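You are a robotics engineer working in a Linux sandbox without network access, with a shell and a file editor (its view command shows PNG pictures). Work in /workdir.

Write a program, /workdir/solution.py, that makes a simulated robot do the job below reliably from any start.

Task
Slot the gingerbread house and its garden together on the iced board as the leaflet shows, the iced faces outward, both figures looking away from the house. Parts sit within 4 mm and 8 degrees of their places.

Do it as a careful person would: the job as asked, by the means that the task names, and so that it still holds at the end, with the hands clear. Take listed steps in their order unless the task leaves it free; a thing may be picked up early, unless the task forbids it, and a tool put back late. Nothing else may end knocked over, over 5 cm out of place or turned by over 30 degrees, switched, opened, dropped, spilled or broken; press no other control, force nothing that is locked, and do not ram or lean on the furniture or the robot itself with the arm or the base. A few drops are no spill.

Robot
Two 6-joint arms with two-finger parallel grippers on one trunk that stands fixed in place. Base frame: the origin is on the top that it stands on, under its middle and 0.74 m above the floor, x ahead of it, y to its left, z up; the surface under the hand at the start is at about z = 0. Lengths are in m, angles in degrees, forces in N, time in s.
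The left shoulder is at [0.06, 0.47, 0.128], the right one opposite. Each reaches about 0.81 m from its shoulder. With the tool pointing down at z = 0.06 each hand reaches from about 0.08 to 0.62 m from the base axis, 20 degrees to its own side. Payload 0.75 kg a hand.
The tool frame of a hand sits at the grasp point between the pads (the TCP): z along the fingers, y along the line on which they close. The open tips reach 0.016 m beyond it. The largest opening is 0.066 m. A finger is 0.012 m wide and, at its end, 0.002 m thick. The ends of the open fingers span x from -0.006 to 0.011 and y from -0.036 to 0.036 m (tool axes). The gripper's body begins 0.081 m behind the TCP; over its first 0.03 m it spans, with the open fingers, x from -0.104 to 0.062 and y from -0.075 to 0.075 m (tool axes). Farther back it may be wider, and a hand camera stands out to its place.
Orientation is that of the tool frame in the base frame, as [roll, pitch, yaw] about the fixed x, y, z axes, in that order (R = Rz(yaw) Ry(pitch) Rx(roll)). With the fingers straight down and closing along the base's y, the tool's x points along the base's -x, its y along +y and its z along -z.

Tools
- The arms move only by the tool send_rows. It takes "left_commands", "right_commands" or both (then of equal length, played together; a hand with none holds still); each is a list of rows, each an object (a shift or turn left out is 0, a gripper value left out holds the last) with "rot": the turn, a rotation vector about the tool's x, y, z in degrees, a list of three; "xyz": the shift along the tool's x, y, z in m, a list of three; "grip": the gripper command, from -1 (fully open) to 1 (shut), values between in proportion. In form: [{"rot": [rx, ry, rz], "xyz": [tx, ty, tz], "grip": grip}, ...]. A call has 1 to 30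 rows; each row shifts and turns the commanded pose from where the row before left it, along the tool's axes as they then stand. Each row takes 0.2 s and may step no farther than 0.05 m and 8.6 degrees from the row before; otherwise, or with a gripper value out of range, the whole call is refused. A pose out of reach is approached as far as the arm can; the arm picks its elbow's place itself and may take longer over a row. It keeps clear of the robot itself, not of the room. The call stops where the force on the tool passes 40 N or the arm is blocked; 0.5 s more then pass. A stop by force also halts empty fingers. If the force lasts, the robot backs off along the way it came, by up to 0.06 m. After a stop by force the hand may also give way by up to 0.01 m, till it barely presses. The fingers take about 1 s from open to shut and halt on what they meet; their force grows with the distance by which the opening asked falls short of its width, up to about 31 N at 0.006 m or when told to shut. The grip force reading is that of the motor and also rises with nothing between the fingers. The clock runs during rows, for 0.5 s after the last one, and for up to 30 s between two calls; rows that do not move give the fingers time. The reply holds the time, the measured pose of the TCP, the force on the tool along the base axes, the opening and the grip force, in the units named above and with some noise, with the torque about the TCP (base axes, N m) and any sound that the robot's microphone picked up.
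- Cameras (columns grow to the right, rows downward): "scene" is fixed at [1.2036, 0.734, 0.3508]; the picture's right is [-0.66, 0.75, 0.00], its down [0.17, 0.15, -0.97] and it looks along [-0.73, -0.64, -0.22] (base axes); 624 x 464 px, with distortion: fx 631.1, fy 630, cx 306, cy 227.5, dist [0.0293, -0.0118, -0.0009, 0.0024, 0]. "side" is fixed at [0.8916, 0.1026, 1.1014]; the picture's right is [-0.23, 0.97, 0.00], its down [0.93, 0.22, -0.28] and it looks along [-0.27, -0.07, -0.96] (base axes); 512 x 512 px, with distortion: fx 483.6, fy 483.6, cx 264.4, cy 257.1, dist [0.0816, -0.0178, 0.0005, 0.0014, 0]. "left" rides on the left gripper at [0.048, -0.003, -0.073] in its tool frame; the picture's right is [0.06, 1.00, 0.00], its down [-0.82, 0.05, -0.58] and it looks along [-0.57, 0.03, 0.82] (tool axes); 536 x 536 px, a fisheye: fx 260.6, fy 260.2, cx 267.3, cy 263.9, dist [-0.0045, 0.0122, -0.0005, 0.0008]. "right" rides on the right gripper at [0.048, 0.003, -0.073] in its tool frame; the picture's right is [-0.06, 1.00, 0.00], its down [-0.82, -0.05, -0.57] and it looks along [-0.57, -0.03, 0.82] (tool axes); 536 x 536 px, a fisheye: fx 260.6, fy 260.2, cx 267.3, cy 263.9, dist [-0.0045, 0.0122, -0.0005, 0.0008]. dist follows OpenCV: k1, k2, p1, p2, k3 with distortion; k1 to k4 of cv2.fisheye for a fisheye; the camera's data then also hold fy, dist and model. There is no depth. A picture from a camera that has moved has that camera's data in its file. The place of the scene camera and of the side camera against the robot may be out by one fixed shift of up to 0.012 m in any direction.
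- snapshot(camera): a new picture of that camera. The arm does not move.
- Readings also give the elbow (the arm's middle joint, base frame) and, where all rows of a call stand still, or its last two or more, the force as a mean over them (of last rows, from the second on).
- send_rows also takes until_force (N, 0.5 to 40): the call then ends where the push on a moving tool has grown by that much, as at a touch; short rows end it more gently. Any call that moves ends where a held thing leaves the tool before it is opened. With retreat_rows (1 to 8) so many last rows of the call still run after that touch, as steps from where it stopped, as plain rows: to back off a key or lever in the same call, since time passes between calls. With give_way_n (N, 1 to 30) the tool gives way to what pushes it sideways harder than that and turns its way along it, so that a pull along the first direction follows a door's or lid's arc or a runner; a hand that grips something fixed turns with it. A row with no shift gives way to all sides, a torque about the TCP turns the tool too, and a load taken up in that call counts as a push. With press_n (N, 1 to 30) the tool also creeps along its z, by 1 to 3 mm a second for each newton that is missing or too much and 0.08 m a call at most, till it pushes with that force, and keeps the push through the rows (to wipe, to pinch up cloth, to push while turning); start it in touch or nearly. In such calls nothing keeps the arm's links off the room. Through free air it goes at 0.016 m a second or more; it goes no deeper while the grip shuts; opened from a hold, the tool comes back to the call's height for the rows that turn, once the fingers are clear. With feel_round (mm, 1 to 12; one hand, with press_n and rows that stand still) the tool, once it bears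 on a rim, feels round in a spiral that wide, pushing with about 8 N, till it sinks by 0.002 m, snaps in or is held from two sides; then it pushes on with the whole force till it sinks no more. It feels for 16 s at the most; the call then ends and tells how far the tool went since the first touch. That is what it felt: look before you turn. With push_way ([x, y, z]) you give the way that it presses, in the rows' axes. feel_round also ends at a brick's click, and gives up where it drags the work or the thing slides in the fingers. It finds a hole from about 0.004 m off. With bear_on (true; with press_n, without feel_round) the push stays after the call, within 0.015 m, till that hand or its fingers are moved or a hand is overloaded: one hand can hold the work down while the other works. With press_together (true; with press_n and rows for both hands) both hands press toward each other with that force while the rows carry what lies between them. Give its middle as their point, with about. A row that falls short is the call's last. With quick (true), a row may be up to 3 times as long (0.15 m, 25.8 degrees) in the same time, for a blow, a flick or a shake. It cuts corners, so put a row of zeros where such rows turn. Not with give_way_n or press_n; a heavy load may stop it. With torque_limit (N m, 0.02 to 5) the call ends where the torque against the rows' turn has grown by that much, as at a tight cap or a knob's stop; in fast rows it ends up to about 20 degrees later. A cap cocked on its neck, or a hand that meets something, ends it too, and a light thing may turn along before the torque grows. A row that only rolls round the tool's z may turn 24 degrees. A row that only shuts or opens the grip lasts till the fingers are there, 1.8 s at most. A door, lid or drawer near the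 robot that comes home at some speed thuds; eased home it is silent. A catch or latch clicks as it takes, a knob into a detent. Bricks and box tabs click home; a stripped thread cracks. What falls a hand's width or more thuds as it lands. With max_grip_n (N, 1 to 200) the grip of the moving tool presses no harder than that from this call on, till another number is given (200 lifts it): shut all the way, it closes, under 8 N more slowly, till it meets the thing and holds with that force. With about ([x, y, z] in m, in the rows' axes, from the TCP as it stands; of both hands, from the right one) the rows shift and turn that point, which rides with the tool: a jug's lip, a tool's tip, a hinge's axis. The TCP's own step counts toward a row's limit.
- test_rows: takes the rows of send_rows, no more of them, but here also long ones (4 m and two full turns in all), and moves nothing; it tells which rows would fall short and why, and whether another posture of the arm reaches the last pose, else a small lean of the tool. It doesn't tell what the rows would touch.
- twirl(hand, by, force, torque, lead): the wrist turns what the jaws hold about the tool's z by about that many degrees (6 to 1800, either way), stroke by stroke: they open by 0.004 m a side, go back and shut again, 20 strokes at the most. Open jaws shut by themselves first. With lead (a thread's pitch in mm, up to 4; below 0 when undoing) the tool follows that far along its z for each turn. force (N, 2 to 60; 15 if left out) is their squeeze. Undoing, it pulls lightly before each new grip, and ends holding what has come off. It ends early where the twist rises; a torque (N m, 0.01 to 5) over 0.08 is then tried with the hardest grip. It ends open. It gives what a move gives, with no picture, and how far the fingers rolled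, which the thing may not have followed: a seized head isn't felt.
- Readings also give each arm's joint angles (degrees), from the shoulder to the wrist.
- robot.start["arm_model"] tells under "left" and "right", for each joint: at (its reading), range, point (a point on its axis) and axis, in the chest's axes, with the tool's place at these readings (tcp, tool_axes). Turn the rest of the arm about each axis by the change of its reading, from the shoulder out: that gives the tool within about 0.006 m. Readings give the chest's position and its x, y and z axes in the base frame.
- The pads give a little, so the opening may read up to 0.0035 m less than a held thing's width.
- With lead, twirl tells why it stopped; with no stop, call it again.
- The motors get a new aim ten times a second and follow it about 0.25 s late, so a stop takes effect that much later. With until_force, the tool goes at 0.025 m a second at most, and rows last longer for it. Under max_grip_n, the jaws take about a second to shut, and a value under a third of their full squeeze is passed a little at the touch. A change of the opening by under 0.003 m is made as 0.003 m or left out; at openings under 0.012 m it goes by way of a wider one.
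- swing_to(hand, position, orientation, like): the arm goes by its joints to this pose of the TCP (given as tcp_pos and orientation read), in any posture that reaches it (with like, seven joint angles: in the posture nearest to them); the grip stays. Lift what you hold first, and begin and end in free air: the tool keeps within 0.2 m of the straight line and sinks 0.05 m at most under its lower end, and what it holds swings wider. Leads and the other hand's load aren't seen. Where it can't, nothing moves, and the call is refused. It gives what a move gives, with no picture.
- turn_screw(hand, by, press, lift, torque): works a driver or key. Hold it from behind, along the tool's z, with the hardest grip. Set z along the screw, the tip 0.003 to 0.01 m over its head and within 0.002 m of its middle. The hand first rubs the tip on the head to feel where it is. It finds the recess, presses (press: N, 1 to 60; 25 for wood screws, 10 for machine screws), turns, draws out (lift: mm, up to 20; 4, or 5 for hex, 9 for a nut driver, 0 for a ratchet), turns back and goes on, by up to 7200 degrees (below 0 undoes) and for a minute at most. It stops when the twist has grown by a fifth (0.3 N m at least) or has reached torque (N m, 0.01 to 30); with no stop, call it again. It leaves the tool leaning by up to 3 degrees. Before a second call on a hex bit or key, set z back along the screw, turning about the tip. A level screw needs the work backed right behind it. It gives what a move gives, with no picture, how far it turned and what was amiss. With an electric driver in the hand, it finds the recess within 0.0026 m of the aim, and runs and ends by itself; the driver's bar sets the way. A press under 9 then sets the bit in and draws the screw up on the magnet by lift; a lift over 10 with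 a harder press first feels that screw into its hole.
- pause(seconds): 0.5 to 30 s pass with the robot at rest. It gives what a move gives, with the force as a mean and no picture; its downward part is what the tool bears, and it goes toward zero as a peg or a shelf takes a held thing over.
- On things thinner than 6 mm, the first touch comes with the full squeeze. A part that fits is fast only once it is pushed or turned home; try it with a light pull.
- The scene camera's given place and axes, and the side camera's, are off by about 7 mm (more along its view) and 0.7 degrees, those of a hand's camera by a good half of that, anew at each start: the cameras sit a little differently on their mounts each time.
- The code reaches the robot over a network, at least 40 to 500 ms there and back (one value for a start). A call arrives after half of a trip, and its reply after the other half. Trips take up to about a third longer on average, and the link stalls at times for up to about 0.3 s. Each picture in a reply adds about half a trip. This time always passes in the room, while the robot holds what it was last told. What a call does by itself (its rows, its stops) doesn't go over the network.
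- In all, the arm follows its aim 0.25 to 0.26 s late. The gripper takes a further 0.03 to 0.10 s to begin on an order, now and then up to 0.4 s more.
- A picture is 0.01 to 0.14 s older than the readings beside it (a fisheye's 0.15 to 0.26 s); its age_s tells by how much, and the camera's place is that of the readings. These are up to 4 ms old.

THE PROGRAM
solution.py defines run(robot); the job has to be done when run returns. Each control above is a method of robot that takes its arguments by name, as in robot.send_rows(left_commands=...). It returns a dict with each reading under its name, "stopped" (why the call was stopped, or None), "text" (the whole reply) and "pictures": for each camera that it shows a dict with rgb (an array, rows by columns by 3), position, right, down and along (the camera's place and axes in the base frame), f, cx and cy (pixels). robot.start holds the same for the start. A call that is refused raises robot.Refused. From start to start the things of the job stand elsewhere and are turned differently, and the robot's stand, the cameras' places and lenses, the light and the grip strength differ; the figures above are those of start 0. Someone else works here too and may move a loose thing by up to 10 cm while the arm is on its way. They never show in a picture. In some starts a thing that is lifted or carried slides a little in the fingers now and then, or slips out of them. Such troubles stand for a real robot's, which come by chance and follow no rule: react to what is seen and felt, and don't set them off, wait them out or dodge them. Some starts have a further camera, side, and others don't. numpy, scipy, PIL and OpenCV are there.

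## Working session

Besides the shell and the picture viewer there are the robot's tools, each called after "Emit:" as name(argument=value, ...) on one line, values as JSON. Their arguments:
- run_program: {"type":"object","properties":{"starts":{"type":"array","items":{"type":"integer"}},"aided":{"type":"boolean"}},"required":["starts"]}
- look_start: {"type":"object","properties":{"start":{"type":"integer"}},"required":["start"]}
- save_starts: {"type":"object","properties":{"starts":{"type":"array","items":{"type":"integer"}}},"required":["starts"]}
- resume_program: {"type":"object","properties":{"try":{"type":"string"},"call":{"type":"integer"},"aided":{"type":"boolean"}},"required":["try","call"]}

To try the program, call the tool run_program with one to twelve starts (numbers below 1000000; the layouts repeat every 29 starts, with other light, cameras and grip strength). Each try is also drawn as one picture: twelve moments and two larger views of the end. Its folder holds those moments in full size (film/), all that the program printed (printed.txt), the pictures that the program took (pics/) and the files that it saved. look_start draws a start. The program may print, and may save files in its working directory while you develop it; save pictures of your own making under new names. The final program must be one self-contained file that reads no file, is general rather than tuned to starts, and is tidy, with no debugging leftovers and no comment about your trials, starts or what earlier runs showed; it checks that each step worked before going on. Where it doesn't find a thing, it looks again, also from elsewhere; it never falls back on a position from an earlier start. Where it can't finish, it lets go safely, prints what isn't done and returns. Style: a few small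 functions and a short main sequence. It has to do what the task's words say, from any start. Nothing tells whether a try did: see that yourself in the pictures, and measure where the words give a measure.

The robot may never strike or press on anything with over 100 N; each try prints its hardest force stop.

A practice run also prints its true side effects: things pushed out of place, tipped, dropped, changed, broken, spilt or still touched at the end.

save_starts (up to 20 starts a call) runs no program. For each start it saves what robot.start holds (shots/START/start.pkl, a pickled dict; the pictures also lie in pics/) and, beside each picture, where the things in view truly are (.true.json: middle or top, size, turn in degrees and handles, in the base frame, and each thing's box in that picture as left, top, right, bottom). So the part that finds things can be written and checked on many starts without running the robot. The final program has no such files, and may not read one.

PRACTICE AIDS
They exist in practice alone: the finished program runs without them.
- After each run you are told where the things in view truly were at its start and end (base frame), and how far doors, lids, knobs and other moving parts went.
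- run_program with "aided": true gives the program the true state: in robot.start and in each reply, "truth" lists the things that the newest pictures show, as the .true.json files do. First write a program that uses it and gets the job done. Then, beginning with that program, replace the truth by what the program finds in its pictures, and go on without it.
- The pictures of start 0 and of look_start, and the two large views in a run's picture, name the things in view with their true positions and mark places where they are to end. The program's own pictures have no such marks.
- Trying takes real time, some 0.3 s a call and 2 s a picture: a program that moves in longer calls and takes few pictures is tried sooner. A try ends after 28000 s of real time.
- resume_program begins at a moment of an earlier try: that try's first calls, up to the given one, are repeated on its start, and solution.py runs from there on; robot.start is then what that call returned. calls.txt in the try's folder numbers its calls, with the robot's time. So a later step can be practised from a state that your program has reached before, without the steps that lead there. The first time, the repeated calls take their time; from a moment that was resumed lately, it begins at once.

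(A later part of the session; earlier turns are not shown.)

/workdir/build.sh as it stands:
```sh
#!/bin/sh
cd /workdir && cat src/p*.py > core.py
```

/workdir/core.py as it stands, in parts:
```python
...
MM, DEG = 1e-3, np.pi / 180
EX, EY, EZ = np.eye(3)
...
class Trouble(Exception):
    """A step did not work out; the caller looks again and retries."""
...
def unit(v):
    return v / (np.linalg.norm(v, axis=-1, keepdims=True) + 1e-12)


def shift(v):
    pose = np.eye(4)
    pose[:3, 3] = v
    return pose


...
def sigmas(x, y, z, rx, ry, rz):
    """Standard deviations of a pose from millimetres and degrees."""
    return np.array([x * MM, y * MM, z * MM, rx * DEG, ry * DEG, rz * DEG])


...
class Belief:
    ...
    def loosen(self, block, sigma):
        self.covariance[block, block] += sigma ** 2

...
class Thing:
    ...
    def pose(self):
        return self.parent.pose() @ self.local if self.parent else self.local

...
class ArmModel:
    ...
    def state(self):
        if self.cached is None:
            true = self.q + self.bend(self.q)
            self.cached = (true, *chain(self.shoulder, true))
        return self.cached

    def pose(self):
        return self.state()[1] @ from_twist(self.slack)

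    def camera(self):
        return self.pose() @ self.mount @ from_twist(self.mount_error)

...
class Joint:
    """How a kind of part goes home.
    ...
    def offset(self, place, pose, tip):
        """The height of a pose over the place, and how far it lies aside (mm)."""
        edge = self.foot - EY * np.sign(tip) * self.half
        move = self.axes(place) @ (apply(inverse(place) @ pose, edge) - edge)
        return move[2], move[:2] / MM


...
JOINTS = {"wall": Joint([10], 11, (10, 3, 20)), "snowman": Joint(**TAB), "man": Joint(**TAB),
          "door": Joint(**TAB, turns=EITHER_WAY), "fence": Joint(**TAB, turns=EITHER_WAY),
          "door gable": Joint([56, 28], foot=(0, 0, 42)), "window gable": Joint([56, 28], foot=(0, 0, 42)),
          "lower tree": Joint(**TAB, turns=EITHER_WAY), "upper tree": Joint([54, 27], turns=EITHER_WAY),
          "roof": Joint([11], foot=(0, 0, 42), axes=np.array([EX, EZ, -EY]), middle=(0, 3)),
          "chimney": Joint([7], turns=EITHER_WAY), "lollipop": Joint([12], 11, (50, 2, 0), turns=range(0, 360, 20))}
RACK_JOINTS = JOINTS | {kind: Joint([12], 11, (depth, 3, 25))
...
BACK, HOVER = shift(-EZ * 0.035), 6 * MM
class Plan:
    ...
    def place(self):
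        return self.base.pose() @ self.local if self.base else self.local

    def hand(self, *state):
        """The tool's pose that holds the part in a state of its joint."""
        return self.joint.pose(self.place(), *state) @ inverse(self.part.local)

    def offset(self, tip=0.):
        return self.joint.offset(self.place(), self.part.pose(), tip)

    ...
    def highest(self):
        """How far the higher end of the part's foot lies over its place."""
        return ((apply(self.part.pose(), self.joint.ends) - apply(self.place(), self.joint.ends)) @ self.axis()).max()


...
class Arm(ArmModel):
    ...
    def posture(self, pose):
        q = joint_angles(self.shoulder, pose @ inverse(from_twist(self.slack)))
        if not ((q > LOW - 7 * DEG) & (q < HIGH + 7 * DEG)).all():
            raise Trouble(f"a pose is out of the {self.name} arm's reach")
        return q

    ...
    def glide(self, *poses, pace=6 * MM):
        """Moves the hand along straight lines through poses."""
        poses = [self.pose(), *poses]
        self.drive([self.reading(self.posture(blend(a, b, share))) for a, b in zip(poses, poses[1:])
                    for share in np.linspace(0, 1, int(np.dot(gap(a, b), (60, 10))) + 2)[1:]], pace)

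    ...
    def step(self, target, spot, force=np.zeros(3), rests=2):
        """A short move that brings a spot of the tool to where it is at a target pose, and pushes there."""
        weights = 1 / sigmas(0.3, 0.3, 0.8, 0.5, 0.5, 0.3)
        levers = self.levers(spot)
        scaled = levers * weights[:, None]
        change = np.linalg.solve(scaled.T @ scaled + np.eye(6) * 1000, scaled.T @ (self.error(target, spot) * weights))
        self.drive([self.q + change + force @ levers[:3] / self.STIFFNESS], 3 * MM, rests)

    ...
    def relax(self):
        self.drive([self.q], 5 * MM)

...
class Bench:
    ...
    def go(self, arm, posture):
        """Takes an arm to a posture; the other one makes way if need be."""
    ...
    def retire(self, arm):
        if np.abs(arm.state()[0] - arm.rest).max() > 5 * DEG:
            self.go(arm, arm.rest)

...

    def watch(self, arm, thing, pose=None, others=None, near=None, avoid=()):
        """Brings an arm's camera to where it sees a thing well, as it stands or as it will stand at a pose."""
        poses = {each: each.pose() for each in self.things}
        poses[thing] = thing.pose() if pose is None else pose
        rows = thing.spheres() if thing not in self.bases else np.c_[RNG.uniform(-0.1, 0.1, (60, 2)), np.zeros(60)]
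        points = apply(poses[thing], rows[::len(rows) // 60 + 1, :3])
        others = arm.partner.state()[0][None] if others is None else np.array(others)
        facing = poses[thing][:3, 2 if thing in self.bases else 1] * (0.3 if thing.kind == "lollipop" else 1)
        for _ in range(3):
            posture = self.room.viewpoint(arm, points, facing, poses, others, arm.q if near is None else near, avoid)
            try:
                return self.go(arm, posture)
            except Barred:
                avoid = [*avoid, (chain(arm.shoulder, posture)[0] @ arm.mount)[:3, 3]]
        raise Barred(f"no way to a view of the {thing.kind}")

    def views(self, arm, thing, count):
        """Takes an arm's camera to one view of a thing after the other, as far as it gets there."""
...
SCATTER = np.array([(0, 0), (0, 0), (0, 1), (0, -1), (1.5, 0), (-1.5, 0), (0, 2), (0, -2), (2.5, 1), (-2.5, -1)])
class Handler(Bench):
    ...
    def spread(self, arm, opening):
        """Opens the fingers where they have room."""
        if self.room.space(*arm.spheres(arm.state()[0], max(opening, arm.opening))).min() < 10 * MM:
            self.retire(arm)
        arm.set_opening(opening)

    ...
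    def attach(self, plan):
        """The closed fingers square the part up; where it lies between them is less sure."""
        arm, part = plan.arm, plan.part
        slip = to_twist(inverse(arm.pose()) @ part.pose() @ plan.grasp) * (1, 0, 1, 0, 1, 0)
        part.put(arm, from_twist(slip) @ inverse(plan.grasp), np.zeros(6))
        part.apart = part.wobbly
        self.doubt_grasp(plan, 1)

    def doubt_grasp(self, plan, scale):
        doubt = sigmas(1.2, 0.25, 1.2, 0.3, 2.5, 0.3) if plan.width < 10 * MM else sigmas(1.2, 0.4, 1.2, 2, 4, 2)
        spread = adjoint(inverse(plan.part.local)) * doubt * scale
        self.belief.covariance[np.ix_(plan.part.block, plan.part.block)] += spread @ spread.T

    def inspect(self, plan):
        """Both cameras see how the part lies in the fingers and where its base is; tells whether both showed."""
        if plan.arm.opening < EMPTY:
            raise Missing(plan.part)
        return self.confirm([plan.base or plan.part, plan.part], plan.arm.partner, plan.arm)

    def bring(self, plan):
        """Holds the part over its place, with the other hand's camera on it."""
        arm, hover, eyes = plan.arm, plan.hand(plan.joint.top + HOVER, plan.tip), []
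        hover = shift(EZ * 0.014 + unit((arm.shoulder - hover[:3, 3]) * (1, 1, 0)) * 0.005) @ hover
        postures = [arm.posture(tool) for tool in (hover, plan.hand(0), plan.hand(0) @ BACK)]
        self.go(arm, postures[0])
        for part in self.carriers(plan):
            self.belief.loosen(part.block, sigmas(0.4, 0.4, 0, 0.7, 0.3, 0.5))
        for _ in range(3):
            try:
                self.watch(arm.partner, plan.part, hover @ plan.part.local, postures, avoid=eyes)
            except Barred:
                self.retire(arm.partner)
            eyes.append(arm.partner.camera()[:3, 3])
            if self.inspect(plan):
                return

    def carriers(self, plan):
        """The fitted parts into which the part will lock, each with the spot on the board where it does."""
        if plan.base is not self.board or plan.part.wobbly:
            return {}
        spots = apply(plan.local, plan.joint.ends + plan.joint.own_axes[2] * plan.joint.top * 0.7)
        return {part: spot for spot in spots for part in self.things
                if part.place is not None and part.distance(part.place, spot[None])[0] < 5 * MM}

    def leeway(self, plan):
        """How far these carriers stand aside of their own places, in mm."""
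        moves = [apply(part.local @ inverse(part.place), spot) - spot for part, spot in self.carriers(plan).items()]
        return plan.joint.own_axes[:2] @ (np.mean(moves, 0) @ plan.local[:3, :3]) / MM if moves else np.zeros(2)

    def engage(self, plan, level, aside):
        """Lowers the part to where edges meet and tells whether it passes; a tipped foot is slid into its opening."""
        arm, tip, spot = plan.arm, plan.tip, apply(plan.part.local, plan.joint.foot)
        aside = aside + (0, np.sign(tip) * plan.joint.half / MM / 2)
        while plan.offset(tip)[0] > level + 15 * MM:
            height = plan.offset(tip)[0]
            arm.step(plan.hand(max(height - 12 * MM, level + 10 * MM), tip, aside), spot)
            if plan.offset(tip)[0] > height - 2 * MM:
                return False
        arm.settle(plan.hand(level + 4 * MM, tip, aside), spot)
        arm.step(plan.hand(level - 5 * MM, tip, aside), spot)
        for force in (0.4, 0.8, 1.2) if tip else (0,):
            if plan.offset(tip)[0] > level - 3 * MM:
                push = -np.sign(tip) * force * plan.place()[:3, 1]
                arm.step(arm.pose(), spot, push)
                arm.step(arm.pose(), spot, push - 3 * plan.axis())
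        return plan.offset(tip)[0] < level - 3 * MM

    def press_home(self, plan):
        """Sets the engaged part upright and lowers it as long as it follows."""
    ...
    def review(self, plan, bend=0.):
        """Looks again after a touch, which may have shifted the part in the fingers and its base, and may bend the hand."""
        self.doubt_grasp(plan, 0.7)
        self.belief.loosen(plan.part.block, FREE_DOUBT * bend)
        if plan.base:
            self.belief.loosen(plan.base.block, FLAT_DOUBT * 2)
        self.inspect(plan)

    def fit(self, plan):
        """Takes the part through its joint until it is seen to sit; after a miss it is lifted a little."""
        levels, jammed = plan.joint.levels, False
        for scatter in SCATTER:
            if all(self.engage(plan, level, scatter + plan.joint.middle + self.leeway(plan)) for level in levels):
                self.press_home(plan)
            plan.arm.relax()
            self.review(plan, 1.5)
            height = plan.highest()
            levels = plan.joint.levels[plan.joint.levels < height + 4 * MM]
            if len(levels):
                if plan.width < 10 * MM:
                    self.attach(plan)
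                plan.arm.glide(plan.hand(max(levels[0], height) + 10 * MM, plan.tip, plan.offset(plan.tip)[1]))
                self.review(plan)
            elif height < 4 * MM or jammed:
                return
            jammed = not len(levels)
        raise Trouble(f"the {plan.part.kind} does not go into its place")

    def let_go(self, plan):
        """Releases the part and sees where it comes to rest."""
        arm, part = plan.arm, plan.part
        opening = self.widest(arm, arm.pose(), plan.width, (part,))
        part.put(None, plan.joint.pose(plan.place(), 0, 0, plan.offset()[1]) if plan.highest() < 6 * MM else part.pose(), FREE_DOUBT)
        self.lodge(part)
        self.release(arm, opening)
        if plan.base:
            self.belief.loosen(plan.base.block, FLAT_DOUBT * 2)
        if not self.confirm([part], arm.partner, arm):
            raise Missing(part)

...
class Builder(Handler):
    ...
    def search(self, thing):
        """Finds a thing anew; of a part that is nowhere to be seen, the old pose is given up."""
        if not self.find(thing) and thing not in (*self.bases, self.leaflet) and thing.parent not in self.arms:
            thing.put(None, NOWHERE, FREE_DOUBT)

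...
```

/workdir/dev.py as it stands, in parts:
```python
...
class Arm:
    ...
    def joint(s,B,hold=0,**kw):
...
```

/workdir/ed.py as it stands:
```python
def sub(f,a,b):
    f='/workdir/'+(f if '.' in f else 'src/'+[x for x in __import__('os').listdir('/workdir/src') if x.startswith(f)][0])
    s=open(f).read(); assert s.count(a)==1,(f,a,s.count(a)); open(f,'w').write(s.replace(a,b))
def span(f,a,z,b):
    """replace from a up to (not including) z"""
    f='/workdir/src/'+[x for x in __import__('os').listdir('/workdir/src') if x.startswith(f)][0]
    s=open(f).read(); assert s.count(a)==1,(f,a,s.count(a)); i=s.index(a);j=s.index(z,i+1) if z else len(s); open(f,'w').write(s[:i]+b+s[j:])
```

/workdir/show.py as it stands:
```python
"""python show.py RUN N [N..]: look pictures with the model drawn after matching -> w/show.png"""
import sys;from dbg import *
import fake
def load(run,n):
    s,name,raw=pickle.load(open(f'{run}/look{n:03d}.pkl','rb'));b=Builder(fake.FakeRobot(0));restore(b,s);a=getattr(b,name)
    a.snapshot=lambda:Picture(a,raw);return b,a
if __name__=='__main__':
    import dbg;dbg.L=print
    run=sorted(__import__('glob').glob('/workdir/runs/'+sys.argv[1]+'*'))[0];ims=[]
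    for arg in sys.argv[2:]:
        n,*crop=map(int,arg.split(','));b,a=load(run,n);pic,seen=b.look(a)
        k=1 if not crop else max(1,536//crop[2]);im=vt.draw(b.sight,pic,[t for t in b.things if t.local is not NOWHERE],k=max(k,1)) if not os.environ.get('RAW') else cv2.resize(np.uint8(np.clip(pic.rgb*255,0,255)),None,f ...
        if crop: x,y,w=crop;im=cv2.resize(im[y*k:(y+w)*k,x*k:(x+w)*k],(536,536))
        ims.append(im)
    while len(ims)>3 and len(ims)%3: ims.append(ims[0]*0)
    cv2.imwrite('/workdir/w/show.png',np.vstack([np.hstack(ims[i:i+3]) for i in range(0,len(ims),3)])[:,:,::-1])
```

```bash
cd /workdir && python - <<'E'
from ed import *
sub('p5','"lollipop": Joint([12], 11, (50, 2, 0), turns=range(0, 360, 20))}','"lollipop": Joint([10.5], foot=(50, 0, 0), turns=range(0, 360, 20))}')
sub('p7','''        facing = poses[thing][:3, 2 if thing in self.bases else 1] * (0.3 if thing.kind == "lollipop" else 1)
''','''        facing = poses[thing][:3, 2 if thing in self.bases else 1]
        if thing.kind == "lollipop":
            facing = 2 * unit(np.cross(poses[thing][:3, 2], avoid[-1] - points[0])) if avoid else 0.3 * facing
''')
sub('p8','''        self.belief.covariance[np.ix_(plan.part.block, plan.part.block)] += spread @ spread.T
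''','''        self.belief.covariance[np.ix_(plan.part.block, plan.part.block)] += spread @ spread.T
        if plan.part.kind == "lollipop":
            self.belief.loosen(plan.part.block, sigmas(0, 0, 0, 5, 5, 0) * scale)
''')
span('p8','    def bring(self, plan):','    def carriers(','''    def observe(self, plan, eyes, count=1):
        """Inspects the held part from new viewpoints of the other hand until it has shown so many times."""
        arm = plan.arm
        postures = [arm.state()[0]] + [arm.posture(tool) for tool in (plan.hand(0), plan.hand(0) @ BACK)]
        for _ in range(count + 2):
            try:
                self.watch(arm.partner, plan.part, postures, avoid=eyes)
            except Barred:
                self.retire(arm.partner)
            eyes.append(arm.partner.camera()[:3, 3])
            count -= self.inspect(plan)
            if not count:
                return

    def bring(self, plan):
        """Holds the part over its place, with the other hand's camera on it; how a stick leans takes two views."""
        arm, hover = plan.arm, plan.hand(plan.joint.top + HOVER, plan.tip)
        self.go(arm, arm.posture(shift(EZ * 0.014 + unit((arm.shoulder - hover[:3, 3]) * (1, 1, 0)) * 0.005) @ hover))
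        for part in self.carriers(plan):
            self.belief.loosen(part.block, sigmas(0.4, 0.4, 0, 0.7, 0.3, 0.5))
        self.observe(plan, [], 1 + (plan.joint is JOINTS["lollipop"]))

''')
sub('p8','''            if plan.offset(tip)[0] > level - 3 * MM:
                push = -np.sign(tip) * force * plan.place()[:3, 1]
''','''            if plan.offset(tip)[0] < level - 3 * MM:
                break
            if plan.part.kind == "lollipop":
                arm.step(plan.hand(level - 6 * MM, tip, aside), spot)
            else:
                push = -np.sign(tip) * force * plan.place()[:3, 1]
''')
span('p8','    def fit(self, plan):','    def let_go(','''    def fit(self, plan):
        """Takes the part through its joint until it is seen to sit; after a miss it is lifted a little and seen anew."""
        levels, jammed = plan.joint.levels, False
        for misses, scatter in enumerate(SCATTER):
            if all(self.engage(plan, level, scatter + plan.joint.middle + self.leeway(plan)) for level in levels):
                self.press_home(plan)
            plan.arm.relax()
            self.review(plan, 1.5)
            height, astray = plan.highest(), np.linalg.norm(plan.offset()[1]) > 9
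            levels = plan.joint.levels[(plan.joint.levels < height + 4 * MM) | astray]
            if len(levels):
                if plan.width < 10 * MM:
                    self.attach(plan)
                plan.arm.glide(plan.hand(max(levels[0], height) + 10 * MM, plan.tip, plan.offset(plan.tip)[1]))
                self.review(plan)
                if plan.part.kind == "lollipop" or misses % 3 == 2:
                    self.observe(plan, [plan.arm.partner.camera()[:3, 3]])
            elif height < 4 * MM or jammed:
                return
            jammed = not len(levels)
        raise Trouble(f"the {plan.part.kind} does not go into its place")

''')
sub('p7','''    def watch(self, arm, thing, pose=None, others=None, near=None, avoid=()):
        """Brings an arm's camera to where it sees a thing well, as it stands or as it will stand at a pose."""
        poses = {each: each.pose() for each in self.things}
        poses[thing] = thing.pose() if pose is None else pose
''','''    def watch(self, arm, thing, others=None, near=None, avoid=()):
        """Brings an arm's camera to where it sees a thing well, away from earlier viewpoints and the other arm's postures."""
        poses = {each: each.pose() for each in self.things}
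''')
E
./build.sh; grep -h 'review' runs/03[45]*/log.txt | python -c "
import sys,re,numpy as np
a=[np.hypot(*map(float,re.search(r'\[(.*?)\]',l)[1].split())) for l in sys.stdin]
print(len(a),np.histogram(a,[0,2,4,6,7,8,9,10,12,30])[0])"
for d in runs/03[45]*; do awk -v d=$d '/^MOVE/{k=$2 " " $NF} /review/{print d, k, $0}' $d/log.txt; done | python -c "
import sys,re,numpy as np
for l in sys.stdin:
    if 'lollipop' not in l and np.hypot(*map(float,re.search(r'\[(.*?)\]',l)[1].split()))>7: print(l[5:130].rstrip())"
```

```text
674 [318 152  81  25  22  14  16  17  28]
034_start41 man STOPOVER     review h -1.4 top -1.4 [ 7.9 -1. ] rot [-0.2 -0.3 -0.6] inhand [1.1 -0.0 -2.3 | -0.3 0.7 0.7]
034_start43 roof 426     review h 10.1 top 11.8 [ 1.9 -7.2] rot [ 1.3  0.2 -2.2] inhand [1.2 -0.5 -1.3 | 0.3 -0.1 0.6]
034_start43 roof 426     review h 20.2 top 20.2 [ 1.7 -8.8] rot [ 0.4  0.2 -0.1] inhand [1.7 -0.2 -1.2 | 0.1 -0.1 0.0]
034_start43 roof 426     review h 10.1 top 11.6 [ 4.3 -6.3] rot [ 0.5  0.2 -2. ] inhand [1.2 -0.5 -1.3 | 0.1 -0.1 0.6]
034_start43 roof 426     review h 20.6 top 20.8 [ 3.7 -7.3] rot [0.2 0.1 0.3] inhand [1.5 -0.2 -1.4 | -0.1 -0.1 -0.0]
034_start43 roof 426     review h 10.1 top 11.6 [ 2.8 -7.6] rot [ 1.   0.1 -2.1] inhand [1.4 -0.4 -1.2 | 0.4 0.3 0.7]
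034_start43 roof 426     review h 20.1 top 20.2 [  1.7 -10.1] rot [0.2 0.3 0.2] inhand [1.5 -0.2 -1.1 | 0.2 0.3 -0.0]
034_start43 roof 426     review h 9.9 top 11.3 [ 0.8 -7. ] rot [ 0.9  0.1 -2. ] inhand [1.4 -0.6 -1.7 | 0.4 0.3 0.7]
034_start43 roof 426     review h 19.8 top 19.9 [ 0.1 -8.2] rot [ 0.4  0.3 -0.1] inhand [1.7 -0.2 -1.4 | 0.2 0.3 0.0]
034_start43 roof 426     review h 10.0 top 11.3 [ 1.9 -8. ] rot [ 0.8 -0.1 -1.8] inhand [1.3 -0.4 -1.2 | 0.4 0.7 0.5]
034_start43 roof 426     review h 21.1 top 21.2 [ 1.8 -9.3] rot [0.5 0.3 0.1] inhand [1.5 -0.2 -1.2 | 0.2 0.7 0.0]
034_start43 roof 426     review h 10.1 top 11.9 [  0.9 -15.5] rot [ 0.3  0.2 -2.3] inhand [1.3 -0.4 -1.3 | 0.6 0.8 0.7]
034_start43 roof 426     review h 20.8 top 20.9 [  0.3 -16.6] rot [0.3 0.1 0.1] inhand [1.6 -0.2 -1.5 | 0.3 0.8 -0.0]
034_start43 roof 426     review h 9.8 top 11.7 [ -5.9 -19.8] rot [ 0.4  0.5 -2.5] inhand [1.3 -0.5 -2.1 | 0.6 0.7 0.9]
034_start43 roof 426     review h 23.1 top 23.2 [ -8.3 -21. ] rot [ 0.5  0.1 -0.1] inhand [1.1 -0.2 -1.6 | 0.3 0.8 0.0]
034_start43 roof 686     review h 10.2 top 12.0 [-1.5 -8.3] rot [ 0.7 -0.  -2.5] inhand [0.4 -0.2 -0.0 | 0.0 0.5 0.7]
034_start43 roof 686     review h 19.8 top 19.9 [-3.2 -8.7] rot [ 0.3  0.1 -0.1] inhand [0.0 -0.1 -0.0 | -0.1 0.6 0.1]
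034_start43 roof 686     review h 9.9 top 11.6 [-0.2 -9.9] rot [ 0.9  0.2 -2.3] inhand [0.4 -0.4 -0.2 | 0.3 0.6 0.7]
034_start43 roof 686     review h 20.9 top 21.0 [ -2.1 -11.7] rot [ 0.4  0.3 -0. ] inhand [0.2 -0.1 -0.1 | 0.0 0.6 0.1]
034_start43 roof 686     review h 10.1 top 11.5 [ 4.4 -9.2] rot [ 0.6  0.2 -1.9] inhand [0.3 -0.4 0.1 | 0.1 0.6 0.6]
034_start43 roof 686     review h 20.2 top 20.3 [  3.6 -10.8] rot [0.6 0.4 0.1] inhand [-0.0 -0.2 0.1 | 0.1 0.7 0.1]
034_start43 roof 686     review h 10.1 top 11.7 [  0.9 -11.9] rot [ 0.4  0.2 -2.1] inhand [-0.1 -0.2 0.3 | 0.3 2.0 0.6]
034_start43 roof 686     review h 20.8 top 20.9 [  0.6 -12.4] rot [0.5 0.4 0.2] inhand [-0.3 -0.1 0.4 | 0.1 2.0 0.1]
034_start43 roof 686     review h 10.2 top 11.8 [ 6.  -6.1] rot [ 0.6  0.3 -2.1] inhand [-0.1 -0.3 0.4 | 0.2 1.9 0.6]
034_start43 roof 686     review h 19.1 top 19.4 [ 4.4 -6.5] rot [0.4 0.4 0.5] inhand [0.1 -0.1 0.5 | 0.1 2.1 0.0]
034_start43 roof 904     review h 10.0 top 11.7 [  2.6 -11.7] rot [ 1.   0.3 -2.4] inhand [-0.3 -0.2 0.7 | 0.6 0.1 0.7]
034_start43 roof 904     review h 20.4 top 20.6 [  2.1 -12.3] rot [0.4 0.3 0.2] inhand [-0.7 0.1 0.9 | 0.2 0.1 0.1]
034_start43 roof 904     review h 10.0 top 11.6 [  1.2 -11.3] rot [ 0.7  0.2 -2.2] inhand [-0.3 -0.1 0.7 | 0.3 0.4 0.5]
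034_start43 roof 904     review h 20.0 top 20.0 [ -0.1 -12.7] rot [0.4 0.1 0.1] inhand [-0.5 -0.0 0.5 | 0.1 0.5 0.0]
034_start43 roof 904     review h 9.9 top 11.4 [ 0.3 -9.6] rot [ 0.6  0.2 -2.1] inhand [-0.2 -0.2 0.6 | 0.4 0.7 0.7]
034_start43 roof 904     review h 20.0 top 20.1 [ -1.6 -12.6] rot [0.3 0.4 0.2] inhand [-0.6 -0.0 0.7 | 0.1 0.7 0.1]
034_start43 roof 904     review h 9.7 top 11.4 [ 0.7 -8.7] rot [ 0.9  0.2 -2.3] inhand [-0.2 -0.3 0.2 | 0.4 0.6 0.7]
034_start43 roof 904     review h 19.9 top 19.9 [  0.4 -11. ] rot [ 0.3  0.1 -0. ] inhand [-0.3 -0.1 0.6 | 0.2 0.6 0.1]
034_start43 roof 904     review h 10.2 top 11.8 [ -0.1 -12.3] rot [ 0.2  0.5 -2.1] inhand [-0.1 -0.2 0.3 | 0.4 0.5 0.5]
034_start43 roof 904     review h 21.5 top 21.6 [ -1.9 -13. ] rot [ 0.4  0.2 -0.1] inhand [-0.3 -0.0 0.4 | 0.1 0.5 0.0]
034_start43 man 2077     review h 7.2 top 7.7 [-7.7  0.4] rot [ 5.2 -1.2 -0.1] inhand [-1.8 -1.9 4.5 | -2.6 5.7 0.7]
034_start43 man 2077     review h 22.0 top 22.8 [-9.5  1.3] rot [13.5  1.2 -0.3] inhand [-2.0 -2.2 3.6 | -1.6 8.4 1.0]
034_start43 man 2077     review h 7.2 top 9.6 [11.  -3.9] rot [  2.7 -16.2  -2. ] inhand [-1.8 0.6 2.7 | -18.5 8.1 0.7]
034_start43 man 2077     review h 20.9 top 21.6 [12.7 -2.8] rot [12.  -0.9  0.9] inhand [-0.9 0.7 1.6 | -19.2 9.1 -0.4]
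034_start43 man 2077     review h 8.9 top 10.0 [ -2.  -12.5] rot [14.7 -2.4 -0.6] inhand [-1.3 1.1 1.6 | -21.4 15.0 -2.8]
034_start43 man 2077     review h 20.0 top 20.9 [-1.8 -9.3] rot [15.2  1.  -1.5] inhand [-1.1 0.8 2.1 | -19.9 19.4 -2.2]
034_start45 roof 542     review h 10.1 top 11.5 [ 4.  -7.2] rot [ 0.9 -1.   1.9] inhand [0.1 0.6 0.4 | -0.8 -0.0 -0.6]
034_start45 roof 542     review h 17.8 top 18.3 [ 4.5 -8.5] rot [ 0.9 -0.  -0.7] inhand [0.6 0.4 0.1 | -0.9 0.1 -0.1]
034_start46 roof 428     review h 10.0 top 11.3 [ 0.6 -8.6] rot [ 0.2  0.1 -1.7] inhand [-1.0 -0.1 -1.9 | -0.3 0.1 0.5]
034_start46 roof 428     review h 19.8 top 19.9 [-1.2 -7.3] rot [ 0.2 -0.4  0.1] inhand [-1.0 0.1 -1.9 | -0.1 0.1 0.0]
034_start46 roof 428     review h 10.1 top 11.8 [ 0.9 -7. ] rot [ 0.8  0.1 -2.3] inhand [-1.1 -0.1 -1.7 | -0.1 0.1 0.4]
034_start46 roof 428     review h 19.5 top 19.8 [-1.1 -7.4] rot [0.6 0.1 0.4] inhand [-1.1 0.1 -1.5 | -0.1 0.0 -0.0]
034_start46 roof 682     review h 10.3 top 11.7 [ 2.6 -8.9] rot [ 1.3  0.3 -1.9] inhand [-0.1 -0.4 -0.3 | -0.7 0.2 0.8]
034_start46 roof 682     review h 20.1 top 20.3 [ 2.  -8.9] rot [0.4 0.2 0.2] inhand [0.0 0.1 -0.4 | -0.1 0.1 0.1]
034_start46 roof 682     review h 10.2 top 11.4 [ 2.7 -8.8] rot [ 1.4  0.2 -1.6] inhand [-0.3 -0.5 -0.2 | -0.9 0.1 0.8]
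034_start46 roof 682     review h 19.9 top 20.1 [ 0.8 -9.1] rot [0.5 0.2 0.3] inhand [-0.0 0.0 -0.2 | -0.2 0.1 0.0]
034_start48 roof 380     review h 9.4 top 9.7 [ 0.7 -7. ] rot [-1.4  0.6  0.3] inhand [-0.6 1.0 -3.1 | 0.2 0.8 -0.6]
034_start48 roof 380     review h 19.2 top 19.2 [ 0.2 -8. ] rot [ 0.3  0.3 -0. ] inhand [-0.5 0.2 -3.1 | -0.1 0.7 0.0]
034_start52 roof 379     review h 9.5 top 10.9 [ 3.3 -7.8] rot [ 1.3  0.4 -1.9] inhand [-0.2 0.3 -2.2 | -0.3 -1.1 0.8]
034_start52 roof 379     review h 20.9 top 21.2 [ 2.5 -9.4] rot [0.2 0.2 0.4] inhand [0.1 0.2 -1.8 | -0.2 -1.3 -0.1]
034_start52 roof 379     review h 9.9 top 11.9 [ 0.6 -9.5] rot [ 1.4  0.4 -2.7] inhand [0.3 0.3 -1.8 | -0.1 -1.2 0.9]
034_start52 roof 379     review h 20.7 top 20.7 [ -0.4 -10.2] rot [0.4 0.3 0.1] inhand [0.1 0.2 -2.1 | -0.1 -1.3 0.1]
034_start52 roof 628     review h 9.8 top 11.6 [ 3.7 -6. ] rot [ 1.6  0.  -2.4] inhand [-0.0 0.0 0.2 | -0.0 0.1 1.1]
034_start52 roof 628     review h 21.0 top 21.0 [ 3.4 -6.6] rot [0.3 0.2 0.1] inhand [-0.2 0.1 -0.1 | -0.1 0.3 0.1]
034_start52 roof 628     review h 19.9 top 19.9 [ 2.4 -7.1] rot [ 0.2  0.4 -0. ] inhand [-0.3 0.1 -0.3 | -0.1 -0.1 0.1]
034_start52 roof 628     review h 9.9 top 11.3 [  2.1 -10.5] rot [ 0.8  0.5 -2. ] inhand [-0.5 0.0 -0.1 | -0.2 -0.2 0.8]
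034_start52 roof 628     review h 20.6 top 20.7 [  1.5 -11.7] rot [0.1 0.  0.2] inhand [-0.4 0.1 -0.3 | -0.1 -0.2 0.1]
034_start52 roof 628     review h 10.1 top 11.9 [ 1.  -8.7] rot [ 1.   0.  -2.5] inhand [-0.5 0.1 -0.2 | 0.2 -0.3 1.0]
034_start52 roof 628     review h 22.0 top 22.1 [-0.2 -9.9] rot [0.2 0.4 0.2] inhand [-0.5 0.1 -0.2 | 0.0 -0.3 0.1]
034_start52 roof 628     review h 9.5 top 11.0 [  3.7 -16.8] rot [ 0.8  0.3 -2. ] inhand [-0.5 0.1 0.5 | -0.2 -0.6 0.8]
034_start52 roof 628     review h 20.8 top 21.1 [  3.  -18.2] rot [0.2 0.4 0.4] inhand [-0.5 0.0 -0.1 | -0.1 -0.5 0.0]
034_start52 roof 628     review h 9.8 top 11.4 [  7.4 -15.7] rot [ 0.7  0.4 -2.1] inhand [-0.7 0.1 -0.3 | -0.2 -0.6 0.7]
034_start52 roof 628     review h 20.6 top 20.9 [  7.2 -17.9] rot [0.2 0.4 0.3] inhand [-0.6 0.1 -0.2 | -0.1 -0.5 0.0]
034_start52 roof 628     review h 9.4 top 10.8 [  2.5 -20.6] rot [ 0.8  0.3 -1.9] inhand [-0.9 0.0 -0.1 | -0.3 -0.6 0.9]
034_start52 roof 628     review h 19.7 top 19.9 [  1.6 -22.8] rot [0.3 0.3 0.3] inhand [-0.6 0.1 -0.4 | -0.1 -0.7 0.1]
035_start60 door STOPOVER     review h 10.0 top 10.5 [-6.1 -9.4] rot [8.6 0.9 4.1] inhand [1.2 -0.6 1.3 | -4.0 0.9 -2.7]
035_start60 door STOPOVER     review h 19.5 top 20.1 [-7.9 -8.3] rot [11.4 -0.1  0. ] inhand [0.3 0.4 0.8 | -0.3 0.2 0.2]
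035_start63 roof 881     review h 10.1 top 11.0 [3.9 5.9] rot [ 0.  -1.5  1.2] inhand [1.4 0.4 0.0 | 0.6 -0.5 -0.4]
035_start66 wall 256     review h 8.2 top 8.8 [-1.  31.7] rot [-8.7  0.4 -2. ] inhand [0.7 -2.2 0.1 | -0.3 -0.0 0.8]
035_start66 wall 256     review h 17.9 top 18.7 [-0.  29.6] rot [-10.8  -0.5  -0.6] inhand [-0.8 0.4 -0.6 | 0.4 0.2 0.3]
035_start68 man STOPOVER     review h -1.5 top -1.5 [ 8.  -0.9] rot [-0.9 -0.6 -0.7] inhand [-1.5 -0.2 2.6 | 0.4 -0.8 0.8]
035_start79 man STOPOVER     review h -1.3 top -1.2 [ 7.8 -0.6] rot [ 0.6  0.3 -1.4] inhand [-1.8 -0.2 2.6 | -1.4 1.1 0.8]
035_start79 man 2862     review h 11.7 top 12.2 [ -8.2 -13.2] rot [ 8.3 -0.2  0.6] inhand [-0.1 1.0 -2.2 | 1.9 1.3 -1.7]
035_start79 man 2862     review h 22.2 top 22.8 [ -8.5 -12.8] rot [10.8  0.3 -0.1] inhand [0.1 -0.0 -2.5 | 0.2 1.0 -0.2]
```

```bash
cd /workdir && sed -n '738,$p' runs/035_start53/log.txt | uniq | cut -c1-140; grep -E 'STROKE|stroke end|TROUBLE|^MOVE|FIND' runs/035_start68/log.txt | cut -c1-140 | sed -n 8,70p
```

```text
FIND lollipop True [548.8  94.9  26.7] y [0.58, 0.82, -0.0] z [0.78, -0.55, 0.29] on board
STROKE board (471,74,194) to [ 470.   90. -120.] n 13 call 1224
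      at (471,74,194)
   look 226 l board:83/68 leafle:83/66 lollip:94/91
      at (471,74,194)
   grip board w 15.7 err [0.0 -0.8 -0.5 | 0.1 0.1 -0.2] q [-53.5  20.6 102.8  15.2  52.7 -79.5]
      at (471,74,194)
   look 227 l board:89/29 !leafle:44/29 lollip:50/73
      at (482,72,193)
   look 228 l board:75/32 leafle:91/23 lollip:50/70
   release w 15.7
      at (489,77,193)
   look 229 l board:87/48 leafle:79/34 lollip:89/92
      at (490,77,193)
   stroke end (490,77,193)
STROKE board (490,77,193) to [ 470.   90. -120.] n 11 call 1252
      at (490,77,193)
   look 230 l board:87/63 leafle:100/42 lollip:94/92
      at (490,76,193)
   grip board w 15.4 err [-0.5 -0.5 0.8 | 0.3 0.0 -0.2] q [-53.8  20.9 104.6  25.5  48.9 -85.7]
      at (490,76,193)
   look 231 l board:75/29 leafle:82/23 lollip:50/70
      at (485,73,195)
   look 232 l board:73/30 leafle:96/26 lollip:51/74
      at (487,74,197)
   look 233 l board:67/31 leafle:80/25 lollip:50/75
   release w 15.4
      at (486,74,198)
   look 234 l board:84/46 leafle:87/41 lollip:89/86
      at (488,75,198)
   stroke end (488,75,198)
STROKE board (488,75,198) to [ 470.   90. -120.] n 10 call 1276
TROUBLE no grip on the board call 1276 plan_stroke <stroke <advance <fill <attempt
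STROKE board (488,75,198) to [ 470.   90. -120.] n 10 call 1277
TROUBLE no grip on the board call 1277 plan_stroke <stroke <advance <fill <attempt
STROKE board (488,75,198) to [ 470.   90. -120.] n 10 call 1278
TROUBLE no grip on the board call 1278 plan_stroke <stroke <advance <fill <attempt
STROKE board (488,75,198) to [ 470.   90. -120.] n 10 call 1279
TROUBLE no grip on the board call 1279 plan_stroke <stroke <advance <fill <attempt
STROKE board (488,75,198) to [ 470.   90. -120.] n 10 call 1280
TROUBLE no grip on the board call 1280 plan_stroke <stroke <advance <fill <attempt
STROKE board (488,75,198) to [ 470.   90. -120.] n 10 call 1281
      at (488,75,198)
MOVE wall right cost 0.0 width 6 lean 8 tip 11 grasp at [-2.  0. 44.] board (449,-5,90) call 181 t 336 
MOVE door right cost 0.4 width 6 lean 23 tip -11 grasp at [ 3.  0. 38.] board (449,-9,90) call 231 t 406 
MOVE door gable right cost 0.2 width 6 lean 30 tip 0 grasp at [-2.  0. 78.] board (449,-9,91) call 280 t 459 
MOVE window gable right cost 0.0 width 6 lean 15 tip 0 grasp at [-2.  0. 90.] board (449,-9,90) call 331 t 524 
STROKE board (449,-9,91) to [500.  60. 195.] n 25 call 380
   stroke end (511,44,122)
STROKE board (511,44,122) to [500.  60. 195.] n 15 call 414
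   stroke end (499,61,195)
MOVE roof left cost 1.2 width 6 lean 30 tip 0 grasp at [-65.   0.   3.] board (499,61,195) call 450 t 719 
FIND leaflet True [325.4 196.3   0.4] y [-0.99, 0.13, -0.0] z [-0.0, 0.0, 1.0] on None
STROKE board (499,60,195) to [ 475.   90. -195.] n 9 call 520
   stroke end (478,86,162)
MOVE roof left cost 1.5 width 6 lean 38 tip 0 grasp at [67.  0.  3.] board (478,86,162) call 551 t 858 
STROKE left rack (535,361,82) to [535.  398.   81.9] n 5 call 616
   stroke end (535,399,82)
STROKE board (479,88,162) to [475.  80. 105.] n 16 call 647
   stroke end (524,87,142)
STROKE board (524,87,142) to [475.  80. 105.] n 11 call 675
   stroke end (486,84,105)
MOVE chimney left cost 1.2 width 30 lean 30 tip 0 grasp at [-0. -0. 36.] board (486,84,105) call 706 t 1084 
STROKE board (486,83,105) to [485.   0. 150.] n 15 call 747
   stroke end (497,40,150)
STROKE board (497,40,150) to [485.   0. 150.] n 5 call 780
   stroke end (482,3,151)
MOVE lower tree right cost 0.2 width 6 lean 15 tip 11 grasp at [ 4.  0. 32.] board (482,3,151) call 811 t 1206 
STROKE board (482,2,150) to [485.  20. 120.] n 10 call 859
   stroke end (511,26,136)
STROKE board (511,26,136) to [485.  20. 120.] n 7 call 893
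   stroke end (508,27,137)
STROKE board (508,27,137) to [485.  20. 120.] n 7 call 915
   stroke end (503,27,138)
STROKE board (503,27,138) to [485.  20. 120.] n 6 call 940
   stroke end (509,25,135)
STROKE board (509,25,135) to [485.  20. 120.] n 6 call 963
   stroke end (487,18,119)
MOVE lower tree right cost 0.1 width 6 lean 15 tip 11 grasp at [ 4.  0. 38.] board (487,18,119) call 993 t 1451 
MOVE upper tree right cost 1.7 width 6 lean 30 tip 0 grasp at [16.  0. 36.] board (486,18,119) call 1037 t 1523 
FIND leaflet True [295.  121.2   0.3] y [-0.98, 0.2, 0.0] z [0.0, 0.0, 1.0] on None
MOVE upper tree right cost 1.1 width 6 lean 23 tip 0 grasp at [-14.   0.  36.] board (486,18,119) call 1095 t 1602 
TROUBLE the lollipop is not seen where it should be call 1167 study <fill <attempt
FIND lollipop True [420.8 548.6   9.5] y [-0.65, 0.76, 0.0] z [0.76, 0.64, 0.15] on None
MOVE lollipop left cost 1.2 width 20 lean 53 tip 11 grasp at [11.9 -2.1  5.7] board (486,19,119) call 1200 t 1850 
MOVE lollipop left cost 2.4 width 4 lean 90 tip 0 grasp at [-13.   0. -35.] board (486,18,119) call 1263 t 2490 STOPOVER
TROUBLE the lollipop is not seen where it should be call 1274 confirm <<genexpr> <take <carry_out <advance <fill <attempt
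FIND lollipop True [382.8 436.6   6.7] y [0.95, -0.16, 0.26] z [0.14, -0.51, -0.85] on None
STROKE board (486,18,119) to [445.  70. 165.] n 13 call 1295
TROUBLE the left arm stopped: stopped in row 1 (left hand): the held thing left the tool; the commanded pose is now the measured one call 13
TROUBLE the lollipop is not seen where it should be call 1338 study <fill <attempt
FIND lollipop True [383.8 412.4   8.8] y [-0.29, -0.96, -0.0] z [-0.95, 0.29, 0.12] on None
STROKE left rack (534,401,82) to [572.  361.   81.9] n 5 call 1359
TROUBLE no way to bring the lollipop to its place call 1359 advance <fill <attempt
MOVE lollipop left cost 2.2 width 4 lean 90 tip 0 grasp at [-13.   0. -27.] board (453,31,136) call 1372 t 2896 STOPOVER
TROUBLE the lollipop has moved call 1381 grip <take <carry_out <advance <fill <attempt
STROKE left rack (534,402,82) to [572.  361.   81.9] n 5 call 1394
   stroke end (574,364,83)
TROUBLE the lollipop is not seen where it should be call 1432 study <fill <attempt
FIND lollipop True [333.4 367.2   9. ] y [-0.47, -0.88, 0.01] z [-0.87, 0.46, 0.15] on None
STROKE board (452,31,136) to [440.  75. 165.] n 11 call 1453
   stroke end (446,79,168)
MOVE lollipop left cost 1.3 width 20 lean 62 tip 11 grasp at [-9.1 -8.2  5.3] board (446,79,168) call 1481 t 3067 
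STROKE left rack (575,363,82) to [498.  361.   81.9] n 8 call 1524
   stroke end (497,361,82)
MOVE snowman left cost 2.0 width 6 lean 30 tip 11 grasp at [ 3.  0. 47.] board (446,80,168) call 1550 t 3154 
```

```bash
cd /workdir && awk '/STROKE board \(482,2,150\)/{p=1} /MOVE lower tree right cost 0.1/{p=0} p' runs/035_start68/log.txt | uniq | cut -c1-130; grep SURVEY runs/035_start68/log.txt
```

```text
STROKE board (482,2,150) to [485.  20. 120.] n 10 call 859
      at (482,2,150)
   look 159 l board:95/63 lrack:93/31 MISS lollipop 1
      at (482,3,150)
   grip board w 15.6 err [0.5 -0.6 -0.4 | -0.1 0.1 -0.3] q [-43.1  22.4 104.3  15.4  24.2 -27.1]
      at (482,3,150)
   look 160 l board:100/29 lrack:100/20 MISS lollipop 1
      at (491,18,148)
   look 161 l board:82/34 MISS lollipop 1
      at (511,26,137)
   look 162 l board:88/34 MISS lollipop 1
      at (511,25,137)
   look 163 l board:83/30 MISS lollipop 1
   release w 15.6
      at (511,25,136)
   look 164 l board:92/40 MISS lollipop 1
      at (511,26,136)
   stroke end (511,26,136)
STROKE board (511,26,136) to [485.  20. 120.] n 7 call 893
      at (511,26,136)
   look 165 l board:96/62 MISS lollipop 1
      at (511,26,136)
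   grip board w 15.5 err [0.1 -2.0 -0.2 | -0.1 0.1 -0.1] q [-31.9  27.5  95.6 -13.3  27.5  20.8]
      at (511,26,136)
   look 166 l board:83/30 MISS lollipop 1
      at (507,25,137)
   look 167 l board:87/32 MISS lollipop 1
   release w 15.6
      at (507,25,137)
   look 168 l board:97/44 MISS lollipop 1
      at (508,27,137)
   stroke end (508,27,137)
STROKE board (508,27,137) to [485.  20. 120.] n 7 call 915
      at (508,27,137)
   look 169 l board:98/60 lrack:85/20 !rrack:46/15 MISS lollipop 1
      at (507,27,137)
   grip board w 15.5 err [-0.1 -1.7 0.4 | 0.2 -0.0 -0.3] q [-32.   26.9  96.8 -13.3  26.8  20. ]
      at (507,27,137)
   look 170 l board:85/27 MISS lollipop 1
      at (503,25,138)
   look 171 l board:82/29 MISS lollipop 1
   release w 15.6
      at (503,25,138)
   look 172 l board:95/44 MISS lollipop 1
      at (503,27,138)
   stroke end (503,27,138)
STROKE board (503,27,138) to [485.  20. 120.] n 6 call 940
      at (503,27,138)
   look 173 l board:98/61 lrack:97/35 MISS lollipop 1
      at (504,28,138)
   grip board w 15.5 err [-0.2 -1.6 0.1 | 0.1 -0.0 -0.1] q [-32.7  26.   98.3 -11.7  25.9  17.4]
      at (504,28,138)
   look 174 l board:77/35 MISS lollipop 1
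      at (508,24,135)
   look 175 l board:80/42 MISS lollipop 1
      at (508,23,135)
   look 176 l board:90/30 MISS lollipop 1
   release w 15.6
      at (508,23,135)
   look 177 l board:95/42 MISS lollipop 1
      at (509,25,135)
   stroke end (509,25,135)
STROKE board (509,25,135) to [485.  20. 120.] n 6 call 963
      at (509,25,135)
   look 178 r board:83/136 rrack:93/97 MISS lollipop 1
      at (510,26,135)
   grip board w 44.3 err [-0.7 0.2 -2.0 | -0.4 -0.1 -0.2] q [36.7 58.2 32.5  0.9 89.3 83.5]
      at (510,26,135)
   look 179 r board:67/70 rrack:100/26 MISS lollipop 1
      at (501,24,128)
   look 180 r board:67/71 rrack:99/145 MISS lollipop 1
      at (489,19,120)
   look 181 r board:67/71 rrack:98/133 MISS lollipop 1
   release w 44.3
      at (488,19,119)
   look 182 r board:96/108 rrack:98/156 MISS lollipop 1
      at (487,18,119)
   stroke end (487,18,119)
SURVEY [('board', [545.0, 24.0, 18.0], 72), ('leaflet', [310.0, 38.0, -0.0], 80), ('left rack', [536.0, 361.0, 20.0], 82), ('right rack', [467.0, -277.0, 20.0], 87), ('lollipop', [390.0, 435.0, 10.0], -24), ('lollipop', [438.0, 505.0, 9.0], 24)]
```

```bash
cd /workdir && awk '/^STROKE left rack \(535,361/{p=1} /stroke end \(535,399/{p=0} p' runs/035_start68/log.txt | uniq | cut -c1-130; awk '/DONE lollipop misses 0 seen at \[4.8/{p=1} /MOVE lollipop left cost 1.3/{p=0} p' runs/035_start68/log.txt | uniq | cut -c1-150
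```

```text
STROKE left rack (535,361,82) to [535.  398.   81.9] n 5 call 616
      at (535,361,82)
   look 113 l !leafle:33/27 lrack:99/112 lollip:96/98 lollip:98/53
      at (535,361,82)
   grip left rack w 36.1 err [0.5 0.5 0.1 | -0.1 0.1 -0.1] q [ -26.3   17.2  110.    23.3   61.8 -121.8]
      at (535,361,82)
   look 114 l !leafle:5/18 lrack:97/38 lollip:81/72 !lollip:10/30
      at (535,370,80)
   look 115 l !leafle:0/21 lrack:100/41 lollip:84/59 !lollip:0/15
      at (535,390,80)
   look 116 l !leafle:0/23 lrack:97/39 !lollip:22/53 !lollip:0/16 MISS lollipop 1
   release w 36.4
      at (535,399,82)
   look 117 l !leafle:0/28 lrack:100/80 !lollip:37/72 !lollip:5/19 MISS lollipop 1
      at (535,399,82)
DONE lollipop misses 0 seen at [4.8 -0.8 -0.5 | -1.8 3.9 0.2] misfit 0.59
   look 231 l lrack:100/43 !lollip:28/105 MISS lollipop 1
   look 232 l !leafle:47/21 lrack:78/288 !lollip:40/84 MISS lollipop 1
   look 233 l leafle:100/47 lrack:94/199 !lollip:44/109 MISS lollipop 1
STUDY [382.4 433.8   7.9] axis [-0.22, -0.57, -0.79]
MOVE lollipop left cost 2.4 width 4 lean 90 tip 0 grasp at [-13.   0. -35.] board (486,18,119) call 1263 t 2490 STOPOVER
   look 234 l lrack:100/39 !lollip:57/96
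   look 235 l leafle:100/32 lrack:100/41 !lollip:19/92 MISS lollipop 1
TROUBLE the lollipop is not seen where it should be call 1274 confirm <<genexpr> <take <carry_out <advance <fill <attempt
   look 236 l leafle:100/43 lrack:98/51 !lollip:23/90 MISS lollipop 2
   look 237 l leafle:77/27 lrack:94/90 lollip:96/102
FIND lollipop True [382.8 436.6   6.7] y [0.95, -0.16, 0.26] z [0.14, -0.51, -0.85] on None
   look 238 l lrack:100/31 lollip:80/106
   look 239 l leafle:100/56 lrack:100/58 !lollip:53/93
   look 240 l board:90/270 leafle:93/150 lrack:100/121 !lollip:31/85 !lollip:56/16
STUDY [382.4 437.7   5.8] axis [0.02, 0.94, 0.35]
STROKE board (486,18,119) to [445.  70. 165.] n 13 call 1295
      at (486,18,119)
   look 241 l board:94/52 lollip:98/59
      at (486,18,119)
   grip board w 15.5 err [-0.5 -1.7 0.1 | 0.2 0.0 -0.1] q [-28.8  32.9  85.8 -26.3  37.5  48.7]
      at (486,18,119)
   look 242 l board:82/23 lollip:93/29
      at (470,28,123)
   look 243 l !board:22/36 lrack:91/120 lollip:71/70
EVENT call 1316 ['stopped in row 1 (left hand): the held thing left the tool; the commanded pose is now the measured one']
      at (456,26,138)
   look 244 l board:84/26 !chimne:10/37 lollip:80/85
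   release w 0.0
      at (451,30,136)
   look 245 l board:96/57 lrack:88/45 lollip:96/91
      at (452,30,136)
TROUBLE the left arm stopped: stopped in row 1 (left hand): the held thing left the tool; the commanded pose is now the measured one call 1325 hear <s
   look 246 l board:100/28 leafle:100/28 lrack:83/232 lollip:79/72
   look 247 l board:83/217 leafle:76/59 lrack:100/62 !lollip:1/53 lollip:97/102 MISS lollipop 1
   look 248 l leafle:100/16 lrack:100/54 !lollip:0/42 MISS lollipop 2
TROUBLE the lollipop is not seen where it should be call 1338 study <fill <attempt
   look 249 l lrack:100/84 !lollip:8/35 MISS lollipop 2
   look 250 l !leafle:100/14 lrack:84/278 !lollip:1/56 MISS lollipop 3
FIND lollipop True [383.8 412.4   8.8] y [-0.29, -0.96, -0.0] z [-0.95, 0.29, 0.12] on None
   look 251 l !leafle:59/22 lrack:79/290 lollip:90/53
   look 252 l !board:100/14 leafle:100/77 lrack:92/263 lollip:93/58
   look 253 l board:82/46 leafle:100/54 lrack:92/295 lollip:94/52
STUDY [384.5 412.8   7.8] axis [-0.18, -0.97, 0.15]
STROKE left rack (534,401,82) to [572.  361.   81.9] n 5 call 1359
TROUBLE no way to bring the lollipop to its place call 1359 advance <fill <attempt
   look 254 l lrack:78/270 lollip:58/105
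   look 255 l lrack:100/67 lollip:64/65
   look 256 l board:94/137 leafle:100/97 lrack:96/55 lollip:63/77 lollip:86/22
STUDY [384.5 412.6  10.5] axis [0.56, 0.41, -0.72]
MOVE lollipop left cost 2.2 width 4 lean 90 tip 0 grasp at [-13.   0. -27.] board (453,31,136) call 1372 t 2896 STOPOVER
   look 257 l board:96/25 leafle:69/99 lrack:100/98 lollip:61/104
   look 258 l board:75/29 leafle:92/77 lrack:100/41 lollip:92/88
TROUBLE the lollipop has moved call 1381 grip <take <carry_out <advance <fill <attempt
   look 259 l board:84/33 lrack:100/18 lollip:56/122
   look 260 l !leafle:32/28 lrack:96/64 !lollip:52/107
   look 261 l leafle:93/62 lrack:96/110 !lollip:30/85
STUDY [383.5 412.6   8.5] axis [-0.12, 0.92, -0.38]
STROKE left rack (534,402,82) to [572.  361.   81.9] n 5 call 1394
      at (534,402,82)
   look 262 l board:81/150 leafle:100/69 lrack:94/108 chimne:77/149 lollip:56/92 lollip:98/101
      at (534,402,82)
   grip left rack w 36.1 err [0.9 -0.4 -0.2 | 0.0 0.1 0.2] q [  4.4  14.4 114.4 -26.2  58.4 117.4]
      at (534,402,82)
   look 263 l board:81/148 leafle:96/26 lrack:100/48 chimne:92/140 !lollip:0/35 lollip:99/103
      at (551,386,83)
   look 264 l board:83/146 lrack:100/38 chimne:74/141 !lollip:0/74 lollip:98/103 MISS lollipop 1
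      at (572,366,83)
   look 265 l board:83/144 lrack:100/40 chimne:92/142 !lollip:0/75 lollip:98/103 MISS lollipop 2
   release w 36.1
      at (573,364,83)
   look 266 l board:83/152 leafle:100/17 lrack:100/67 chimne:68/148 !lollip:0/83 lollip:96/103 MISS lollipop 3
      at (574,364,83)
   stroke end (574,364,83)
   look 267 l leafle:69/134 lrack:100/45 !lollip:4/123 MISS lollipop 4
   look 268 l board:82/45 leafle:74/142 lrack:98/90 !lollip:4/109 MISS lollipop 5
   look 269 l board:81/155 !leafle:50/22 lrack:82/416 chimne:86/136 !lollip:1/116 lollip:89/104 MISS lollipop 6
TROUBLE the lollipop is not seen where it should be call 1432 study <fill <attempt
   look 270 l board:81/143 !leafle:81/16 lrack:85/423 chimne:86/136 !lollip:2/116 lollip:94/104 MISS lollipop 7
   look 271 l board:88/35 leafle:75/144 lrack:100/33 !lollip:4/123 MISS lollipop 8
FIND lollipop True [333.4 367.2   9. ] y [-0.47, -0.88, 0.01] z [-0.87, 0.46, 0.15] on None
   look 272 l board:100/26 leafle:77/153 lrack:100/53 lollip:91/125
   look 273 l leafle:88/109 lollip:96/113
   look 274 l board:74/79 chimne:75/105 lollip:89/102 lollip:98/88
STUDY [333.5 367.1   9.3] axis [-0.87, 0.46, 0.16]
STROKE board (452,31,136) to [440.  75. 165.] n 11 call 1453
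      at (452,31,136)
   look 275 l board:96/59 lrack:98/71 lollip:100/69
      at (452,31,136)
   grip board w 15.6 err [-0.6 -0.1 -0.2 | 0.1 -0.1 -0.2] q [-36.4  25.7  94.2  -3.8  44.5   9. ]
      at (452,31,136)
   look 276 l board:88/27 lrack:100/29 lollip:95/49
      at (459,33,134)
   look 277 l board:78/23 !lrack:100/13 lollip:96/52
      at (443,31,148)
   look 278 l board:92/25 leafle:55/38 lollip:96/51
      at (447,75,168)
   look 279 l board:96/25 leafle:70/37 lollip:96/52
   release w 15.6
      at (446,79,168)
   look 280 l board:88/43 leafle:100/49 !lollip:59/22 lollip:100/72
      at (446,79,168)
   stroke end (446,79,168)
```

```bash
cd /workdir && python show.py 035_start68 231 232 233 242 243 244 >/dev/null; cp w/show.png w/a.png; python showh.py 035_start68 231 232 233 237 251 254 255 256 > /dev/null
```

```text
(no output)
```

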